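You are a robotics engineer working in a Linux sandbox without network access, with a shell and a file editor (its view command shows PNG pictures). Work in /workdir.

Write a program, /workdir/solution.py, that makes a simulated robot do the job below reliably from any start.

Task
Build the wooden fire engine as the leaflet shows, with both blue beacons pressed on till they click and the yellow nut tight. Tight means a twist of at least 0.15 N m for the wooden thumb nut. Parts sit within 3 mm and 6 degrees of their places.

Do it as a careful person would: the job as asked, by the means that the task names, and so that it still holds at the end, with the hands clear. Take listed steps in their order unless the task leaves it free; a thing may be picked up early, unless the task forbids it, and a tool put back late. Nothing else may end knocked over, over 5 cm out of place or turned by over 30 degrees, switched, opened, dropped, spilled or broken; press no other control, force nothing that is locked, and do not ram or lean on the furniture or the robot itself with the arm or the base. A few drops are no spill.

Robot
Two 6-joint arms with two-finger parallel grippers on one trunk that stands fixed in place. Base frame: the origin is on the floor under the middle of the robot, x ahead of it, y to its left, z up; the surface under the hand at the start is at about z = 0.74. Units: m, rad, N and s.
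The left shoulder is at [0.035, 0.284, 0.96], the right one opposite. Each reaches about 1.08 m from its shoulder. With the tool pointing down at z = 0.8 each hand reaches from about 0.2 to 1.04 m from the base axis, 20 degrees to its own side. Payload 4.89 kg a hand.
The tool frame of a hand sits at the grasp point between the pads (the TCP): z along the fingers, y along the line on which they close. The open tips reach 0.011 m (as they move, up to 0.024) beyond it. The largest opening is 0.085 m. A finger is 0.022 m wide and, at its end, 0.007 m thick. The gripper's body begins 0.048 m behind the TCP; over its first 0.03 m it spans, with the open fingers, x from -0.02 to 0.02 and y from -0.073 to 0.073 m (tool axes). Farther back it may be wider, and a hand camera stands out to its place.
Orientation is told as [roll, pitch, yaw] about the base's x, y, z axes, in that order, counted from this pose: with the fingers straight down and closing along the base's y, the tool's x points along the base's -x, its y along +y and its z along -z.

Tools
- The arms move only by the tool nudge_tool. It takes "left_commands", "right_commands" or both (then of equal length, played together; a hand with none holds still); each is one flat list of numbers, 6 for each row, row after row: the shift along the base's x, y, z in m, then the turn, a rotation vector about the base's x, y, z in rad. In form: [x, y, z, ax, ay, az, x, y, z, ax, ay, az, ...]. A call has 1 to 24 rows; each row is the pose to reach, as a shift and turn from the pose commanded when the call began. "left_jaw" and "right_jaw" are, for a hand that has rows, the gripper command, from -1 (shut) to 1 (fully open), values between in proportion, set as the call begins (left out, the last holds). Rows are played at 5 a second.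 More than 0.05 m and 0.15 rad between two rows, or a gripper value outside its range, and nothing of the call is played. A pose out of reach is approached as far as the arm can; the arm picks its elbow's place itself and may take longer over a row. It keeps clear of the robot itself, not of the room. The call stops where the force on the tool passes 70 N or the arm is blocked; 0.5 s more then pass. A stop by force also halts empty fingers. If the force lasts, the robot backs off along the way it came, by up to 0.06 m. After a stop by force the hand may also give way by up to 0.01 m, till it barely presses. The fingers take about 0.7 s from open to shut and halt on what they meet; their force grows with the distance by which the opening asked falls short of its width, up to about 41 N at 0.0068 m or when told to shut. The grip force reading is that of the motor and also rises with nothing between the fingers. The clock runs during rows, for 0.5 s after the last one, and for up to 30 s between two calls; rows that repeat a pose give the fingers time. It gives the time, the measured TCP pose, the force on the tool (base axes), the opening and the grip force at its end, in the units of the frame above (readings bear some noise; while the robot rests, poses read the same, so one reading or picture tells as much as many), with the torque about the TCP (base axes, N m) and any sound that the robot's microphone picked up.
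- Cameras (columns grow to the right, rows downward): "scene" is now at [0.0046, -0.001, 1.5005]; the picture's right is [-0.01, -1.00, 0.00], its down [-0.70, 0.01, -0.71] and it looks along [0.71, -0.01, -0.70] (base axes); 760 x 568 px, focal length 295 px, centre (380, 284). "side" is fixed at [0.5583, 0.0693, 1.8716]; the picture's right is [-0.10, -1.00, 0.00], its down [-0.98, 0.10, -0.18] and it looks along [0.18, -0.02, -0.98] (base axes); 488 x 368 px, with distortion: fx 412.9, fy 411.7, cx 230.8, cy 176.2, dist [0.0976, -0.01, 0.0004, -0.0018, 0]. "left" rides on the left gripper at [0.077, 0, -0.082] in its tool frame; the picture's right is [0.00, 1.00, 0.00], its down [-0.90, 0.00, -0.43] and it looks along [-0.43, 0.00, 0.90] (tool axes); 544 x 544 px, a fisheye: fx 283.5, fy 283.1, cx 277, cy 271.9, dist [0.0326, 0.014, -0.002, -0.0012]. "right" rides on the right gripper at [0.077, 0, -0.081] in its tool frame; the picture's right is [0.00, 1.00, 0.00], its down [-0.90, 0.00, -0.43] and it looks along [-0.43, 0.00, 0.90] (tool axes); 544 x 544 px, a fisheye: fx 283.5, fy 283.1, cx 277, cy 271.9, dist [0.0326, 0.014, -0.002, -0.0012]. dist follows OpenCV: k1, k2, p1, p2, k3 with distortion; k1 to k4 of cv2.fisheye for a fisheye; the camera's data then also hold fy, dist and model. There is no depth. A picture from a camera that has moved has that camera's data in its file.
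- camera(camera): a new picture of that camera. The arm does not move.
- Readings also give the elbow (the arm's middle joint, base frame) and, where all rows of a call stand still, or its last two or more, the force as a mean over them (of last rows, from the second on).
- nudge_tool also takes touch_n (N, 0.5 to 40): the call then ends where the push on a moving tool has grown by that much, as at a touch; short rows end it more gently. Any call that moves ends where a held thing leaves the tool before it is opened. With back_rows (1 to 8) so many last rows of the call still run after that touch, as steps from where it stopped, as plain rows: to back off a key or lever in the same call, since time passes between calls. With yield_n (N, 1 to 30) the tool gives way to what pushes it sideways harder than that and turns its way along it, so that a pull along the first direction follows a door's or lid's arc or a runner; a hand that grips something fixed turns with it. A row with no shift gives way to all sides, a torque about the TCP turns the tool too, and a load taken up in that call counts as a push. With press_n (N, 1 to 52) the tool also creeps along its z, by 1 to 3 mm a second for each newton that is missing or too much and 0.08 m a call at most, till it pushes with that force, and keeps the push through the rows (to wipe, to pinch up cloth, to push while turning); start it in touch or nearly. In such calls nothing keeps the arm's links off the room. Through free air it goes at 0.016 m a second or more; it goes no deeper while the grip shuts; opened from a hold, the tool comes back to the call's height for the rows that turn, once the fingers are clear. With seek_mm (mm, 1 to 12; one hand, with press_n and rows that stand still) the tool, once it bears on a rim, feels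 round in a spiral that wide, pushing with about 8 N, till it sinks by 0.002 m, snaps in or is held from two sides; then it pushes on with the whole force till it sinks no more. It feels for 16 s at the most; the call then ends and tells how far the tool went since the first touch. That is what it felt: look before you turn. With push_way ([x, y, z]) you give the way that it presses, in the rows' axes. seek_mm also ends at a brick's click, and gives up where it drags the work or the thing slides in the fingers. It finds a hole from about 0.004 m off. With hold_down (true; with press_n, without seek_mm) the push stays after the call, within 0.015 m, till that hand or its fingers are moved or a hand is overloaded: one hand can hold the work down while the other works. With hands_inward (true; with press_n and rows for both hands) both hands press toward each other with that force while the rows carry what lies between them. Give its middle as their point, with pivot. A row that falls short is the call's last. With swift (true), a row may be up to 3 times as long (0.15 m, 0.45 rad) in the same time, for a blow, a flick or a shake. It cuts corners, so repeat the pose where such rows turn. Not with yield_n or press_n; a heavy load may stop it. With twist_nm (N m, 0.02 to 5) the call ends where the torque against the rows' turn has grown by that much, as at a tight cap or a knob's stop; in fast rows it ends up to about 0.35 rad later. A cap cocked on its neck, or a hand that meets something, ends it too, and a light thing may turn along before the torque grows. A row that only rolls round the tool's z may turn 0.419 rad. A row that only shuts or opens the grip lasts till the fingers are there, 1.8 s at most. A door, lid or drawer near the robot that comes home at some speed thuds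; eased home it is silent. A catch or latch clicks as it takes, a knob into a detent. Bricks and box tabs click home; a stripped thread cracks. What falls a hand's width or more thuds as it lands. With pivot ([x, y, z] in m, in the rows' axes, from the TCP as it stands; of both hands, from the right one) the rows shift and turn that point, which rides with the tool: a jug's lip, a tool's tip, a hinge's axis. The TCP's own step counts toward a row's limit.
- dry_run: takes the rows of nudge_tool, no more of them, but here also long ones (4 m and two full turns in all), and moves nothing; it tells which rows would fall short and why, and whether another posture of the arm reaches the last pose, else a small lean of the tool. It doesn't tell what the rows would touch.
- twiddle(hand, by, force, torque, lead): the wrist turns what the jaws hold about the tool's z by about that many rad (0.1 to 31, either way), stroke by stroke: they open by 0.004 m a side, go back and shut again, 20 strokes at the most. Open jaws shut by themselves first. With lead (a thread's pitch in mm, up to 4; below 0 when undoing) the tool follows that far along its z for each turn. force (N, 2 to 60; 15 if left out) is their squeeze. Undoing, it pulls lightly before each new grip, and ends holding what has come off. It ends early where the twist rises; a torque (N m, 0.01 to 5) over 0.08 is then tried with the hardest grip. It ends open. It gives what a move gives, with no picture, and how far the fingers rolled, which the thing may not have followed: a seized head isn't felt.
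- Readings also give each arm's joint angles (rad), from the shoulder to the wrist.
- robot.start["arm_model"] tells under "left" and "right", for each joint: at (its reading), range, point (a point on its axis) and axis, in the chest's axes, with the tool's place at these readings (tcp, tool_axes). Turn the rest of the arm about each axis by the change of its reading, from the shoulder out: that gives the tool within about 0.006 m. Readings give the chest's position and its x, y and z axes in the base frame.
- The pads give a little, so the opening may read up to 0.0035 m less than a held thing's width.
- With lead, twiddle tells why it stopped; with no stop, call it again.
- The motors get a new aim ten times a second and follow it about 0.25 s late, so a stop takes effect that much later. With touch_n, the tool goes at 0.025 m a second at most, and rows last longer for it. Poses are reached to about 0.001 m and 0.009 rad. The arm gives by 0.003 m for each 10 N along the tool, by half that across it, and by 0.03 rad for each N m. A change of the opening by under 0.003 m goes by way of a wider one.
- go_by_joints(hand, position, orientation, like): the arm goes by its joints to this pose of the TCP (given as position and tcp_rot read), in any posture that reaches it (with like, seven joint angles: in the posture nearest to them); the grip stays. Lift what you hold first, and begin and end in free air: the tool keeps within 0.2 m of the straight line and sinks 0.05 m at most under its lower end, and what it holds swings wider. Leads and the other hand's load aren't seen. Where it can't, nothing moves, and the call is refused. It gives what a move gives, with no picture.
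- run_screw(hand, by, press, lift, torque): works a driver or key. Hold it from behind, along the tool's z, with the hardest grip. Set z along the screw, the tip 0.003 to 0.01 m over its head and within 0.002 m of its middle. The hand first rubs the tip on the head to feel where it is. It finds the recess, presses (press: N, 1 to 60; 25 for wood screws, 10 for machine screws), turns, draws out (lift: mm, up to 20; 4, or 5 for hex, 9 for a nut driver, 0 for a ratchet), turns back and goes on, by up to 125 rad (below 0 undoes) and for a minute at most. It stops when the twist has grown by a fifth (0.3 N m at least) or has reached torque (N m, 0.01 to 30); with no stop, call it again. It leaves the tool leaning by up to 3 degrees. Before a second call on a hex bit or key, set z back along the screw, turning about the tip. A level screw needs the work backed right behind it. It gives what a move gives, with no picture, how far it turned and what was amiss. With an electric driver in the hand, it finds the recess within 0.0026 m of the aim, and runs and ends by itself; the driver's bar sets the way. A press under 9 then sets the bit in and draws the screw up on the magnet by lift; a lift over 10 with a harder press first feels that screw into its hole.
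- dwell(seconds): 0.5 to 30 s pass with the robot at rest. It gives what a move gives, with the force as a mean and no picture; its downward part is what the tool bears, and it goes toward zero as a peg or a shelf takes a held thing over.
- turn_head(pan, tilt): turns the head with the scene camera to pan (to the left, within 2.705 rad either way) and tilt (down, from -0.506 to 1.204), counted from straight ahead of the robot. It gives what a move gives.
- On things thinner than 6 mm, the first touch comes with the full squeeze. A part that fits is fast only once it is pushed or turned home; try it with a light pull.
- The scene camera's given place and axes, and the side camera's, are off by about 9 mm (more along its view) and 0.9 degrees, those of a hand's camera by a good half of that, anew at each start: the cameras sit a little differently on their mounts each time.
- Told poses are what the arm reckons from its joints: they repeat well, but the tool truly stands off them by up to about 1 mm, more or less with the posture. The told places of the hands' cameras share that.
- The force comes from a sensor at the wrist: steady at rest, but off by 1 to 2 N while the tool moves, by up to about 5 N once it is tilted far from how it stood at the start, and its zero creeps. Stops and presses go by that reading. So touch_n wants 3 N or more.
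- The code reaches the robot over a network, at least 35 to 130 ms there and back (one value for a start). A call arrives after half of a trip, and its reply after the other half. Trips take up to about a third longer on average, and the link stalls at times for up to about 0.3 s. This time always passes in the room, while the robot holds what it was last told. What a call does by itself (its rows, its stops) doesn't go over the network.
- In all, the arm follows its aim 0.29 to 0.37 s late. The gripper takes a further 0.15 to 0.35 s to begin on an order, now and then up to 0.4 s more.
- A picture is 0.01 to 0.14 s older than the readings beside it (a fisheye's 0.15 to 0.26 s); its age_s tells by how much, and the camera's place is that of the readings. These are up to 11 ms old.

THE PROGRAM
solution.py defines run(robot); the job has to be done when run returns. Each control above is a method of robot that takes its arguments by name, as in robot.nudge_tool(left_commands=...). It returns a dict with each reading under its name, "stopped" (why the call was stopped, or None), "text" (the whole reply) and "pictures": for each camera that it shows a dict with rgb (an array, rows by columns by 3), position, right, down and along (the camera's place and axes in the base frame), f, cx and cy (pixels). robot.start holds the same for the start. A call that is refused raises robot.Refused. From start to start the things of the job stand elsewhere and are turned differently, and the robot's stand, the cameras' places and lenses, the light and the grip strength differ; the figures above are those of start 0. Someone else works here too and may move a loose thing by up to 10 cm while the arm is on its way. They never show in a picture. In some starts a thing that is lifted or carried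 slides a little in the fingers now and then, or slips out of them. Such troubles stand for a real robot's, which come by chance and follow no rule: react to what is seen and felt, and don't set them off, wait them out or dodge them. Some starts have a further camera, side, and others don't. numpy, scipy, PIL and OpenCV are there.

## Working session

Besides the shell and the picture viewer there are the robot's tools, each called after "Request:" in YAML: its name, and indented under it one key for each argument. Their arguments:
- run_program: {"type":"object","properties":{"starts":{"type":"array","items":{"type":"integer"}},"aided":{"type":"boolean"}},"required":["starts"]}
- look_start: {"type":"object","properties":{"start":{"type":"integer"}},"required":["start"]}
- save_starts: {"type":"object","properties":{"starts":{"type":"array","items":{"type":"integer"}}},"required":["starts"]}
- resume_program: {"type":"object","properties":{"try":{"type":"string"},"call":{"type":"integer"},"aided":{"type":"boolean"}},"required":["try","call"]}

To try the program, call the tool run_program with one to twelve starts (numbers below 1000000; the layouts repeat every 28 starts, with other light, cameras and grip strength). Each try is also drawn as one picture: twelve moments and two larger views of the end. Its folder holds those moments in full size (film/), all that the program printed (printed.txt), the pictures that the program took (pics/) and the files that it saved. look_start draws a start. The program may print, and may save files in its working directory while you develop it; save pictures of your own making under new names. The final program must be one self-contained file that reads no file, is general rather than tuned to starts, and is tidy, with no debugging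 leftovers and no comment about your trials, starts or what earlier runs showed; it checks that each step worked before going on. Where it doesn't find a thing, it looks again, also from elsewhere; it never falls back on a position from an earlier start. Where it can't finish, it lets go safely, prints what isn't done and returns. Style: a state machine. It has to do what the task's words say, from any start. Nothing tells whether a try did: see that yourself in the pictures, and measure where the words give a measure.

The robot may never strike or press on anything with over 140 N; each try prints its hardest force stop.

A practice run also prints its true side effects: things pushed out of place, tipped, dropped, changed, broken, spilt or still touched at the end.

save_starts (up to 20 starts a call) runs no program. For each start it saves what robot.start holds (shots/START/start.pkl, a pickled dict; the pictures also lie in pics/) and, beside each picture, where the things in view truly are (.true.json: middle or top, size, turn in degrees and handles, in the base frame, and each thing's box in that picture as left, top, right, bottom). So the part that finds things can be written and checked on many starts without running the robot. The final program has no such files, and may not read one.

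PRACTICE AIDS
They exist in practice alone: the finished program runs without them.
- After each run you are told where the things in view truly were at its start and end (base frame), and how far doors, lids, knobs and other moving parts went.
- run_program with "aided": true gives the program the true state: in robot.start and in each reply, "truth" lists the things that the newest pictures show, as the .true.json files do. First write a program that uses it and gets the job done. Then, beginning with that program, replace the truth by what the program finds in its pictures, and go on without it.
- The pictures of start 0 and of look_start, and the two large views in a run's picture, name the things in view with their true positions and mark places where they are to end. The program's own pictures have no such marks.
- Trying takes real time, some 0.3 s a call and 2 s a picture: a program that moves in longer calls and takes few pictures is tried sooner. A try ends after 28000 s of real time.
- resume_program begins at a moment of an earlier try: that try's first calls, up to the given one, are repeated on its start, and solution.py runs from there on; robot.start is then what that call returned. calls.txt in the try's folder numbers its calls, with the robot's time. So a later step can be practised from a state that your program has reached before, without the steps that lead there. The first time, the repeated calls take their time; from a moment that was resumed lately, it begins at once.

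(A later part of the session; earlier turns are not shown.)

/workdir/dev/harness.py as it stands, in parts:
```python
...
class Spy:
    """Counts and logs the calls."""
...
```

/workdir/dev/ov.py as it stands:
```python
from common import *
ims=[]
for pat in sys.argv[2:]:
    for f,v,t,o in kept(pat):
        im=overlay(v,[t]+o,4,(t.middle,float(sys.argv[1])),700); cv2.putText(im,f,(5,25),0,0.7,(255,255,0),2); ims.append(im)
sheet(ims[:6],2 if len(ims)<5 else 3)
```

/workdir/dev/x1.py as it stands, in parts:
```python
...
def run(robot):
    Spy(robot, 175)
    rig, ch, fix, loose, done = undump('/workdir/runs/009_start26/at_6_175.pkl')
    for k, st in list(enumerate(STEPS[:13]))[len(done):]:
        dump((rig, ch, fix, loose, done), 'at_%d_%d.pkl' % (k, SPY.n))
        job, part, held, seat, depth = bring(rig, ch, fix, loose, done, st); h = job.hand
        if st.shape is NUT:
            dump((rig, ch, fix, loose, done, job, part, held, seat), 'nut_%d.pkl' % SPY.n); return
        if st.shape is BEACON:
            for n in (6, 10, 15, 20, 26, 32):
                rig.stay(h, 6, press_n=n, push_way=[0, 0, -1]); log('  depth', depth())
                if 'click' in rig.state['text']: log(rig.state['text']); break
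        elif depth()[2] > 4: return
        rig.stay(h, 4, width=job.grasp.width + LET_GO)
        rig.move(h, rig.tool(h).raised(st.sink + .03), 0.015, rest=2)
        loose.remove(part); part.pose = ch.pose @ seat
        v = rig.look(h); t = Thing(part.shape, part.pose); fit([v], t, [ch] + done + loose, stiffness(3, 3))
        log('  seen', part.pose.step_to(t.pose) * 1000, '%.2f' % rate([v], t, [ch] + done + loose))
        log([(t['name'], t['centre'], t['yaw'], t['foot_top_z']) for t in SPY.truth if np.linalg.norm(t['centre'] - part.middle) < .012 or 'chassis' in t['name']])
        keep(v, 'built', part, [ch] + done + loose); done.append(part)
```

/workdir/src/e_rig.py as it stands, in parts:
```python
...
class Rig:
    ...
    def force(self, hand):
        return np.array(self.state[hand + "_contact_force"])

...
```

```bash
cd /workdir && cut -c1-220 $(ls -d runs/*/ | tail -1)log.txt; python - <<'E'
s=open('dev/x1.py').read()
s=s.replace("Spy(robot, 103)","Spy(robot, 175)").replace("007_start26/at_3_103","009_start26/at_6_175")
open('dev/x1.py','w').write(s)
E
ls runs/009_start26/*.pkl; cat src/[a-e]_*.py dev/harness.py dev/x1.py > solution.py
```

```text
#148 297.6 l rows5 {'left_jaw': -1.0} [0.8804, 0.1169, 0.8765] [0.002, 0.171, -2.365] F [-0.7, 0.5, 2.4] T [-0.07, 0.12, 0.0] w 0.0175 23.6  {'heard': 'snap'}
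#149 299.2 l rows4  [0.8804, 0.1178, 0.8754] [0.007, 0.176, -2.365] F [-1.6, 0.0, 30.5] T [0.12, 0.33, -0.03] w 0.0175 24.2  
#150 300.9 l rows4  [0.8804, 0.1177, 0.8754] [0.007, 0.174, -2.365] F [-0.7, 0.0, 30.4] T [0.1, 0.47, -0.04] w 0.0175 23.5  
#151 302.5 l rows4  [0.8804, 0.1179, 0.8753] [0.007, 0.174, -2.365] F [-0.5, -0.2, 27.1] T [0.06, 0.39, -0.02] w 0.0175 24.1  
#152 304.1 l rows4  [0.8804, 0.1179, 0.8753] [0.007, 0.174, -2.365] F [-0.6, -0.2, 27.3] T [0.07, 0.38, -0.03] w 0.0175 23.6  
#153 305.6 l rows4  [0.8804, 0.1179, 0.8753] [0.007, 0.174, -2.365] F [0.3, 0.4, 23.7] T [-0.02, 0.38, -0.02] w 0.0175 24.0  
#154 308.0 l rows8 {'press_n': 5, 'push_way': [0, 0, -1]} [0.8803, 0.1183, 0.8755] [0.004, 0.171, -2.365] F [3.2, 0.0, 5.6] T [0.02, 0.17, 0.01] w 0.0175 23.8  
#155 309.4 l rows3  [0.8801, 0.1183, 0.8756] [0.004, 0.171, -2.365] F [3.1, 0.3, 5.4] T [-0.01, 0.17, 0.01] w 0.0175 23.8  
#156 310.9 l rows4  [0.8799, 0.1183, 0.8757] [0.005, 0.173, -2.365] F [1.9, 0.0, 4.2] T [0.03, 0.04, 0.01] w 0.0175 23.9  {'heard': 'pop'}
#157 312.5 l rows4  [0.88, 0.1183, 0.8757] [0.004, 0.171, -2.365] F [0.6, 0.3, 2.7] T [-0.01, 0.03, 0.01] w 0.0175 24.1  
#158 314.1 l rows4  [0.88, 0.1183, 0.8757] [0.004, 0.171, -2.365] F [0.4, 0.5, 0.7] T [-0.07, 0.04, 0.01] w 0.0175 23.7  
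#159 316.4 l rows8 {'press_n': 8, 'push_way': [0, 0, -1]} [0.88, 0.118, 0.8756] [0.004, 0.171, -2.365] F [-0.1, 0.5, 7.1] T [-0.01, 0.16, 0.03] w 0.0175 24.0  
#160 318.0 l rows4  [0.8801, 0.1179, 0.8756] [0.004, 0.171, -2.365] F [0.0, 0.2, 7.5] T [0.04, 0.19, 0.03] w 0.0175 24.4  
#161 319.6 l rows4  [0.8804, 0.1177, 0.8758] [0.002, 0.169, -2.365] F [-2.5, 0.2, 7.5] T [0.01, 0.22, 0.02] w 0.0175 23.9  
#162 321.1 l rows4  [0.8816, 0.118, 0.8756] [0.002, 0.169, -2.365] F [-3.4, 0.8, 7.4] T [-0.08, 0.25, 0.0] w 0.0175 23.9  {'heard': 'snap'}
#163 322.7 l rows4  [0.8824, 0.1175, 0.8758] [0.0, 0.169, -2.365] F [-4.4, 0.3, 8.3] T [0.05, 0.25, 0.02] w 0.0175 23.9  {'heard': 'pop'}
#164 324.2 l rows4  [0.883, 0.118, 0.8758] [-0.002, 0.168, -2.365] F [-5.1, 0.4, 10.1] T [-0.01, 0.27, 0.02] w 0.0175 23.5  
#165 325.8 l rows4  [0.8841, 0.1173, 0.8765] [-0.002, 0.168, -2.365] F [-4.7, 0.6, 10.6] T [-0.02, 0.35, 0.01] w 0.0175 24.4  
runs/009_start26/at_3_103.pkl
runs/009_start26/at_4_122.pkl
runs/009_start26/at_5_149.pkl
runs/009_start26/at_6_175.pkl
```

Request:
resume_program:
  try: "009_start26"
  call: 175
  aided: true

```text
start 26: the program ran to its end; ended at 414 s after 38 calls; force stops 0; side effects: fe locker is still touched; picture: runs/012_start26/film.png
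truly, at the start (base frame, m): fire engine chassis middle [0.865, 0.03, 0.808], turned -90.0 degrees; cab block middle [0.672, 0.134, 0.753], turned -165.0 degrees; cab wall middle [0.928, 0.456, 0.759], turned -74.0 degrees; cab roof middle [0.98, 0.341, 0.745], turned -17.0 degrees; firefighter figure middle [0.759, 0.447, 0.77], turned -151.0 degrees; firefighter figure middle [0.952, 0.043, 0.77], turned 158.0 degrees; water tank block middle [0.996, -0.268, 0.758], turned -123.0 degrees; locker block middle [0.768, -0.417, 0.758], turned 30.0 degrees; deck board middle [0.726, -0.076, 0.745], turned -13.0 degrees; ladder rest middle [0.707, 0.355, 0.747], turned 61.0 degrees; turntable ring middle [0.706, -0.22, 0.747], turned 167.0 degrees; toy ladder middle [0.778, 0.198, 0.746], turned 90.0 degrees; hose reel middle [0.729, 0.029, 0.753], turned -171.0 degrees; blue beacon middle [0.915, 0.263, 0.75], turned -26.0 degrees; blue beacon middle [0.699, 0.234, 0.75], turned 153.0 degrees; wooden thumb nut middle [0.936, 0.184, 0.748], turned -54.0 degrees
truly, at the end (base frame, m): fire engine chassis middle [0.867, 0.025, 0.808], turned -90.0 degrees; cab block middle [0.867, 0.133, 0.789], turned -90.0 degrees; cab wall middle [0.867, 0.113, 0.821], turned -90.0 degrees; cab roof middle [0.867, 0.124, 0.845], turned -90.0 degrees; firefighter figure middle [0.866, 0.148, 0.806], turned -166.0 degrees; firefighter figure middle [0.952, 0.043, 0.77], turned 158.0 degrees; water tank block middle [0.867, 0.05, 0.794], turned -90.0 degrees; locker block middle [0.868, -0.016, 0.863], turned 90.0 degrees; deck board middle [0.726, -0.076, 0.745], turned -13.0 degrees; ladder rest middle [0.707, 0.355, 0.747], turned 61.0 degrees; turntable ring middle [0.706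, -0.22, 0.747], turned 167.0 degrees; toy ladder middle [0.778, 0.198, 0.746], turned 90.0 degrees; hose reel middle [0.729, 0.029, 0.753], turned -171.0 degrees; blue beacon middle [0.883, 0.113, 0.861], turned -29.0 degrees; blue beacon middle [0.851, 0.113, 0.862], turned 143.0 degrees; wooden thumb nut middle [0.936, 0.184, 0.748], turned -54.0 degrees
water tank [ 0.49  0.57 -0.64] 194
locker [ 0.5   0.09 66.67] 213
```

```bash
cd /workdir
grep -v camera runs/012_start26/log.txt | cut -c1-200; OMP_NUM_THREADS=1 python dev/ov.py 0.08 012*/views/*9[04]_held 012*/views/2[01][93]_held; ls runs/012*/views
```

```text
===== water tank right 0.5103216499967771 lean 25.0
#176 340.8 l rows2  [0.8173, 0.1169, 0.9357] [-0.004, 0.174, -2.616] F [0.5, 0.5, 0.3] T [-0.04, 0.1, 0.01] w 0.0265 0.0  
#177 345.9 l rows22  [0.5001, 0.4999, 1.0802] [0.002, -0.007, 0.002] F [0.7, 0.3, 0.0] T [-0.02, 0.09, -0.01] w 0.0265 0.0  
#178 351.3 r rows23 {'right_jaw': 1.0} [0.9953, -0.27, 0.8372] [0.0, 0.436, -2.143] F [-0.1, -0.1, 0.9] T [-0.06, 0.05, -0.02] w 0.085 0.1  
refit [-0.04  0.02  0.15  0.02 -0.01  6.43] 0.887683593522476 0.88553780557078
#180 353.1 r rows4 {'right_jaw': 0.694} [0.9954, -0.2696, 0.832] [0.0, 0.437, -2.135] F [-0.1, -0.9, 0.7] T [0.05, 0.02, 0.0] w 0.0722 0.0  
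#181 356.7 r rows14 {'touch_n': 4} [0.9956, -0.27, 0.7773] [0.005, 0.43, -2.133] F [0.3, -0.3, 0.9] T [-0.03, 0.08, 0.01] w 0.0725 0.0  
#182 358.9 r rows5 {'right_jaw': -1.0} [0.9957, -0.27, 0.7771] [0.007, 0.431, -2.131] F [-0.1, -0.4, 0.7] T [-0.02, 0.03, -0.01] w 0.0562 24.1  
held-nominal [-0.01 -0.34  0.55  2.94  4.63  2.91]
#183 360.6 r rows5  [0.9956, -0.2698, 0.8061] [0.004, 0.44, -2.133] F [-1.0, 0.0, 0.3] T [-0.1, -0.07, -0.08] w 0.0562 24.0  
  in hand [-0.06  0.01 -0.01  0.    0.35  0.06] vs nominal [-0.06  0.01 -0.01  0.    0.35  0.06] 0.43
#185 364.8 r rows16  [0.8658, 0.0517, 0.8915] [-0.002, 0.435, -1.573] F [-0.1, 0.2, -0.1] T [-0.1, 0.0, -0.04] w 0.0562 24.0  
  in hand [-0.12 -0.01 -0.   -0.01  1.35 -0.03] vs nominal [-0.18 -0.   -0.02 -0.01  1.7   0.03] 0.39
  chassis [ 0.95 -1.07 -0.07  0.28 -1.51 -5.32] z 0.7405 err [ 1.29 -0.38 -1.61 -1.54 -1.68 -3.18]
#187 366.3 r rows3  [0.8669, 0.0521, 0.8887] [-0.002, 0.435, -1.573] F [-0.4, -0.2, -0.4] T [-0.04, -0.05, -0.07] w 0.0562 23.7  
  in hand [-0.02 -0.01  0.01  0.01  0.6  -0.05] vs nominal [-0.2  -0.01 -0.01 -0.    2.3  -0.02] 0.28
  chassis [ 0.08  0.39  0.03 -0.09 -0.22  0.37] z 0.7405 err [ 0.26 -0.37  1.23 -2.24 -1.88 -2.86]
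#189 369.1 r rows11 {'touch_n': 3} [0.8665, 0.0523, 0.8836] [-0.003, 0.435, -1.573] F [-0.8, -0.7, 0.7] T [-0.02, 0.06, -0.02] w 0.0562 23.7 stopped in row 10 (right hand): the force on the tool chang
#190 371.1 r rows6 {'touch_n': 6} [0.8666, 0.0517, 0.8785] [-0.005, 0.434, -1.573] F [-1.5, -0.9, 0.5] T [0.0, 0.16, 0.05] w 0.0562 24.4  
  entered [ 0.14  0.66 64.56]
#191 376.6 r rows24 {'touch_n': 4} [0.8664, 0.0517, 0.832] [-0.002, 0.435, -1.572] F [-0.1, 0.0, 0.4] T [-0.09, 0.05, 0.01] w 0.0562 23.8  
#192 379.6 r rows13 {'touch_n': 4} [0.8666, 0.0523, 0.8132] [0.0, 0.433, -1.571] F [-0.7, -0.6, 2.0] T [-0.09, -0.05, -0.02] w 0.0562 23.8 stopped in row 12 (right hand): the force on the tool changed
  depth [ 0.49  0.5  -0.74]
#193 380.8 r rows2  [0.8666, 0.0523, 0.8133] [-0.002, 0.433, -1.571] F [0.2, -0.6, 1.2] T [-0.06, 0.04, 0.0] w 0.0562 24.0  
  depth [ 0.49  0.57 -0.64]
  in hand [-0.   -0.   -0.    0.01 -0.03 -0.04] vs nominal [-0.2  -0.01 -0.01  0.01  2.27 -0.06] 0.20
  depth [ 0.49  0.57 -0.64]
#195 382.9 r rows4 {'right_jaw': 0.506} [0.8666, 0.0523, 0.8133] [-0.002, 0.435, -1.571] F [0.0, -1.2, 0.8] T [0.08, 0.02, -0.03] w 0.0647 0.0  
#196 385.5 r rows9  [0.8667, 0.0521, 0.9154] [-0.002, 0.433, -1.571] F [0.6, -0.5, 0.1] T [0.02, 0.09, -0.01] w 0.0647 0.0  
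  seen [  1.48   0.75  -0.2   37.71 -10.21   4.29] 0.89
[('fire engine chassis', [0.866, 0.03, 0.808], -90.0, [0.756, 0.861]), ('water tank block', [0.867, 0.054, 0.794], -90.0, [0.776, 0.812])]
===== locker right 0.19785432215699228 lean 14.999999999999998
#198 390.2 r rows17 {'right_jaw': 1.0} [0.7677, -0.418, 0.8374] [0.0, 0.256, -2.628] F [-0.2, 0.0, 0.7] T [-0.03, 0.02, 0.0] w 0.085 0.2  
refit [ 0.01  0.58 -0.08  0.17 -0.29 -0.04] 0.8553855302629687 0.855213872771615
#200 392.0 r rows4 {'right_jaw': 0.694} [0.7676, -0.418, 0.8325] [0.005, 0.265, -2.627] F [0.2, 0.8, 0.9] T [-0.13, 0.08, -0.01] w 0.0725 0.1  
#201 395.7 r rows15 {'touch_n': 4} [0.7676, -0.4178, 0.7761] [-0.005, 0.262, -2.623] F [-0.3, 0.3, 1.1] T [-0.08, 0.02, 0.0] w 0.0725 0.1  
#202 397.9 r rows5 {'right_jaw': -1.0} [0.7676, -0.4179, 0.7762] [-0.005, 0.26, -2.623] F [-0.5, -0.1, 0.6] T [-0.02, -0.03, 0.0] w 0.0562 23.7  
held-nominal [ 0.36  0.08  0.07 -6.44  1.9   1.51]
#203 399.9 r rows6  [0.7671, -0.4176, 0.8064] [0.007, 0.265, -2.62] F [-0.1, 0.8, -1.0] T [-0.13, 0.0, -0.04] w 0.0562 24.1  
  in hand [-0.06  0.17 -0.01  0.3   0.87  0.24] vs nominal [-0.06  0.17 -0.01  0.3   0.87  0.24] 0.70
#205 404.6 r rows18  [0.8677, -0.016, 0.9002] [-0.005, 0.26, -1.581] F [0.3, -0.1, -0.6] T [-0.03, 0.06, -0.02] w 0.0562 24.0  
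  in hand [-0.32 -0.15 -0.01 -0.25  1.44 -0.26] vs nominal [-0.38  0.02 -0.02  0.06  2.31 -0.02] 0.22
  chassis [ 0.49 -0.36 -0.23  0.76  0.13  1.15] z 0.7403 err [-0.22  0.44 -0.9   1.69 -4.84  5.84]
#207 406.1 r rows3  [0.8677, -0.0159, 0.8991] [0.003, 0.26, -1.571] F [0.2, -0.1, 0.2] T [-0.05, 0.05, -0.02] w 0.0562 23.4  
  in hand [ 0.26 -0.02  0.02 -0.07 -1.44  0.02] vs nominal [-0.12 -0.01 -0.01 -0.01  0.87 -0.  ] 0.14
  chassis [ 0.2  -0.02 -0.05  1.09 -0.51  2.64] z 0.7402 err [-0.17  0.02  0.06  4.26  2.45  0.58]
#209 408.6 r rows11 {'touch_n': 3} [0.8676, -0.016, 0.8953] [0.003, 0.26, -1.571] F [-0.1, -0.2, 1.3] T [-0.05, -0.01, -0.03] w 0.0562 23.6 stopped in row 9 (right hand): the force on the tool changed
#210 410.6 r rows6 {'touch_n': 6} [0.8676, -0.016, 0.8936] [0.005, 0.258, -1.571] F [0.5, 0.5, 5.2] T [-0.18, 0.17, 0.01] w 0.0562 23.5  
  entered [ 0.23 -0.17 81.44]
#211 412.9 r rows24 {'touch_n': 4} [0.8674, -0.0159, 0.8787] [0.003, 0.262, -1.571] F [0.1, 0.0, 0.6] T [0.01, 0.12, 0.01] w 0.0562 23.6 stopped in row 9 (right hand): the force on the tool changed by
  depth [ 0.4   0.1  66.55]
#212 414.1 r rows2  [0.8674, -0.0159, 0.8788] [0.003, 0.262, -1.571] F [0.4, 0.0, -0.6] T [-0.01, 0.13, 0.0] w 0.0562 23.7  
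  depth [ 0.4   0.1  66.65]
  in hand [ 0.1   0.01  0.    0.03 -0.68 -0.  ] vs nominal [-0.01  0.01 -0.    0.02  0.18 -0.  ] 0.05
  depth [ 0.5   0.09 66.67]
179_hover_tank.pkl
184_held_tank.pkl
186_held_tank.pkl
188_held_tank.pkl
194_held_tank.pkl
197_built_tank.pkl
199_hover_locker.pkl
204_held_locker.pkl
206_held_locker.pkl
208_held_locker.pkl
213_held_locker.pkl
```

View /workdir/dev/m.png

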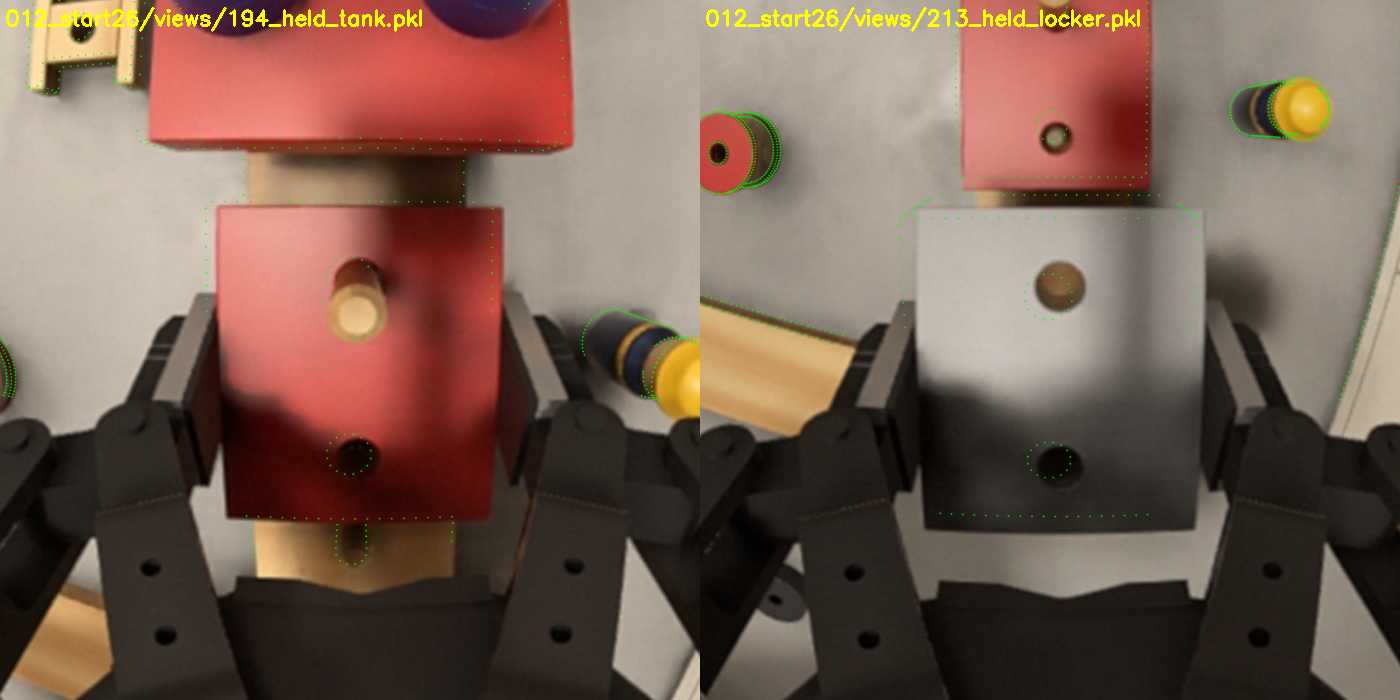

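```bash
cd /workdir && ls -la . src dev runs && wc -l src/*.py dev/*.py
```

```text
.:
total 100
drwxr-xr-x  8 agent agent  4096 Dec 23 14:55 .
drwxr-xr-x 22 root  root   4096 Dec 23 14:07 ..
drwxr-xr-x  2 agent agent  4096 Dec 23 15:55 dev
drwxr-xr-x  2 agent agent  4096 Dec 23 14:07 pics
drwxr-xr-x 21 agent agent  4096 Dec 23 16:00 runs
drwxr-xr-x 30 agent agent  4096 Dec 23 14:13 shots
-rw-r--r--  1 agent agent 65006 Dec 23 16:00 solution.py
drwxr-xr-x  2 agent agent  4096 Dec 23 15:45 src
drwxr-xr-x  3 agent agent  4096 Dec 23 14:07 start0

dev:
total 9092
drwxr-xr-x 2 agent agent    4096 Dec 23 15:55 .
drwxr-xr-x 8 agent agent    4096 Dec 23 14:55 ..
-rw-r--r-- 1 agent agent   64009 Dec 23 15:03 cal.pkl
-rw-r--r-- 1 agent agent     720 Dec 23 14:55 cal.py
-rw-r--r-- 1 agent agent    1109 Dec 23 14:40 cam.py
-rw-r--r-- 1 agent agent    3048 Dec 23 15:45 common.py
-rw-r--r-- 1 agent agent    1028 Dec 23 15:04 det.py
-rw-r--r-- 1 agent agent     874 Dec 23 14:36 e1.py
-rw-r--r-- 1 agent agent    1321 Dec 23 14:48 e2.py
-rw-r--r-- 1 agent agent     714 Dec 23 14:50 e3.py
-rw-r--r-- 1 agent agent    2410 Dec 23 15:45 harness.py
-rw-r--r-- 1 agent agent  171445 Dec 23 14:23 lay.png
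-rw-r--r-- 1 agent agent    1599 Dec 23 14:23 layouts.py
-rw-r--r-- 1 agent agent 1750116 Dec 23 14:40 leaf0.png
-rw-r--r-- 1 agent agent 1950782 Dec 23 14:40 leaf1.png
-rw-r--r-- 1 agent agent 1864536 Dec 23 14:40 leaf2.png
-rw-r--r-- 1 agent agent    3792 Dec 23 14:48 lib0.py
-rw-r--r-- 1 agent agent  982983 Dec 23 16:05 m.png
-rw-r--r-- 1 agent agent 2425701 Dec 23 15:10 m2.png
-rw-r--r-- 1 agent agent     462 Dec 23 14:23 mont.py
-rw-r--r-- 1 agent agent     247 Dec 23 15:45 ov.py
-rw-r--r-- 1 agent agent     800 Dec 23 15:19 plan.py
-rw-r--r-- 1 agent agent    1885 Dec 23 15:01 resid.py
-rw-r--r-- 1 agent agent     687 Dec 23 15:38 show.py
-rw-r--r-- 1 agent agent    1333 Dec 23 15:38 t.py
-rw-r--r-- 1 agent agent    6148 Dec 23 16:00 x1.py
-rw-r--r-- 1 agent agent     421 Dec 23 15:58 x2.py

runs:
total 84
drwxr-xr-x 21 agent agent 4096 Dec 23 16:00 .
drwxr-xr-x  8 agent agent 4096 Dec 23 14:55 ..
drwxr-xr-x  4 agent agent 4096 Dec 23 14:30 003_start0
drwxr-xr-x  4 agent agent 4096 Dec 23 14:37 004_start0
drwxr-xr-x  4 agent agent 4096 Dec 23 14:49 005_start3
drwxr-xr-x  4 agent agent 4096 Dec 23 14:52 006_start29
drwxr-xr-x  4 agent agent 4096 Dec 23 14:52 006_start36
drwxr-xr-x  4 agent agent 4096 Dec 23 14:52 006_start39
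drwxr-xr-x  4 agent agent 4096 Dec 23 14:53 006_start40
drwxr-xr-x  4 agent agent 4096 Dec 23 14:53 006_start41
drwxr-xr-x  4 agent agent 4096 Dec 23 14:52 006_start43
drwxr-xr-x  4 agent agent 4096 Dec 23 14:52 006_start47
drwxr-xr-x  4 agent agent 4096 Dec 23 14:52 006_start51
drwxr-xr-x  4 agent agent 4096 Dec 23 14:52 006_start52
drwxr-xr-x  4 agent agent 4096 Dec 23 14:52 006_start55
drwxr-xr-x  4 agent agent 4096 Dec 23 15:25 007_start26
drwxr-xr-x  5 agent agent 4096 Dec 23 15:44 008_start26
drwxr-xr-x  5 agent agent 4096 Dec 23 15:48 009_start26
drwxr-xr-x  3 agent agent 4096 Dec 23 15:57 010_start26
drwxr-xr-x  3 agent agent 4096 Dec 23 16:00 011_start26
drwxr-xr-x  5 agent agent 4096 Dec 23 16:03 012_start26

src:
total 72
drwxr-xr-x 2 agent agent  4096 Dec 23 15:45 .
drwxr-xr-x 8 agent agent  4096 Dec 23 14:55 ..
-rw-r--r-- 1 agent agent 19702 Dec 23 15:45 a_geometry.py
-rw-r--r-- 1 agent agent 12739 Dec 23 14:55 b_vision.py
-rw-r--r-- 1 agent agent 10881 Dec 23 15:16 c_search.py
-rw-r--r-- 1 agent agent 11181 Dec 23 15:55 d_planner.py
-rw-r--r-- 1 agent agent  1945 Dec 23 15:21 e_rig.py
  424 src/a_geometry.py
  252 src/b_vision.py
  208 src/c_search.py
  225 src/d_planner.py
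   44 src/e_rig.py
   11 dev/cal.py
   17 dev/cam.py
   55 dev/common.py
   12 dev/det.py
   20 dev/e1.py
   18 dev/e2.py
   12 dev/e3.py
   58 dev/harness.py
   28 dev/layouts.py
   70 dev/lib0.py
    9 dev/mont.py
    6 dev/ov.py
   14 dev/plan.py
   31 dev/resid.py
   12 dev/show.py
   21 dev/t.py
   99 dev/x1.py
   13 dev/x2.py
 1659 total
```

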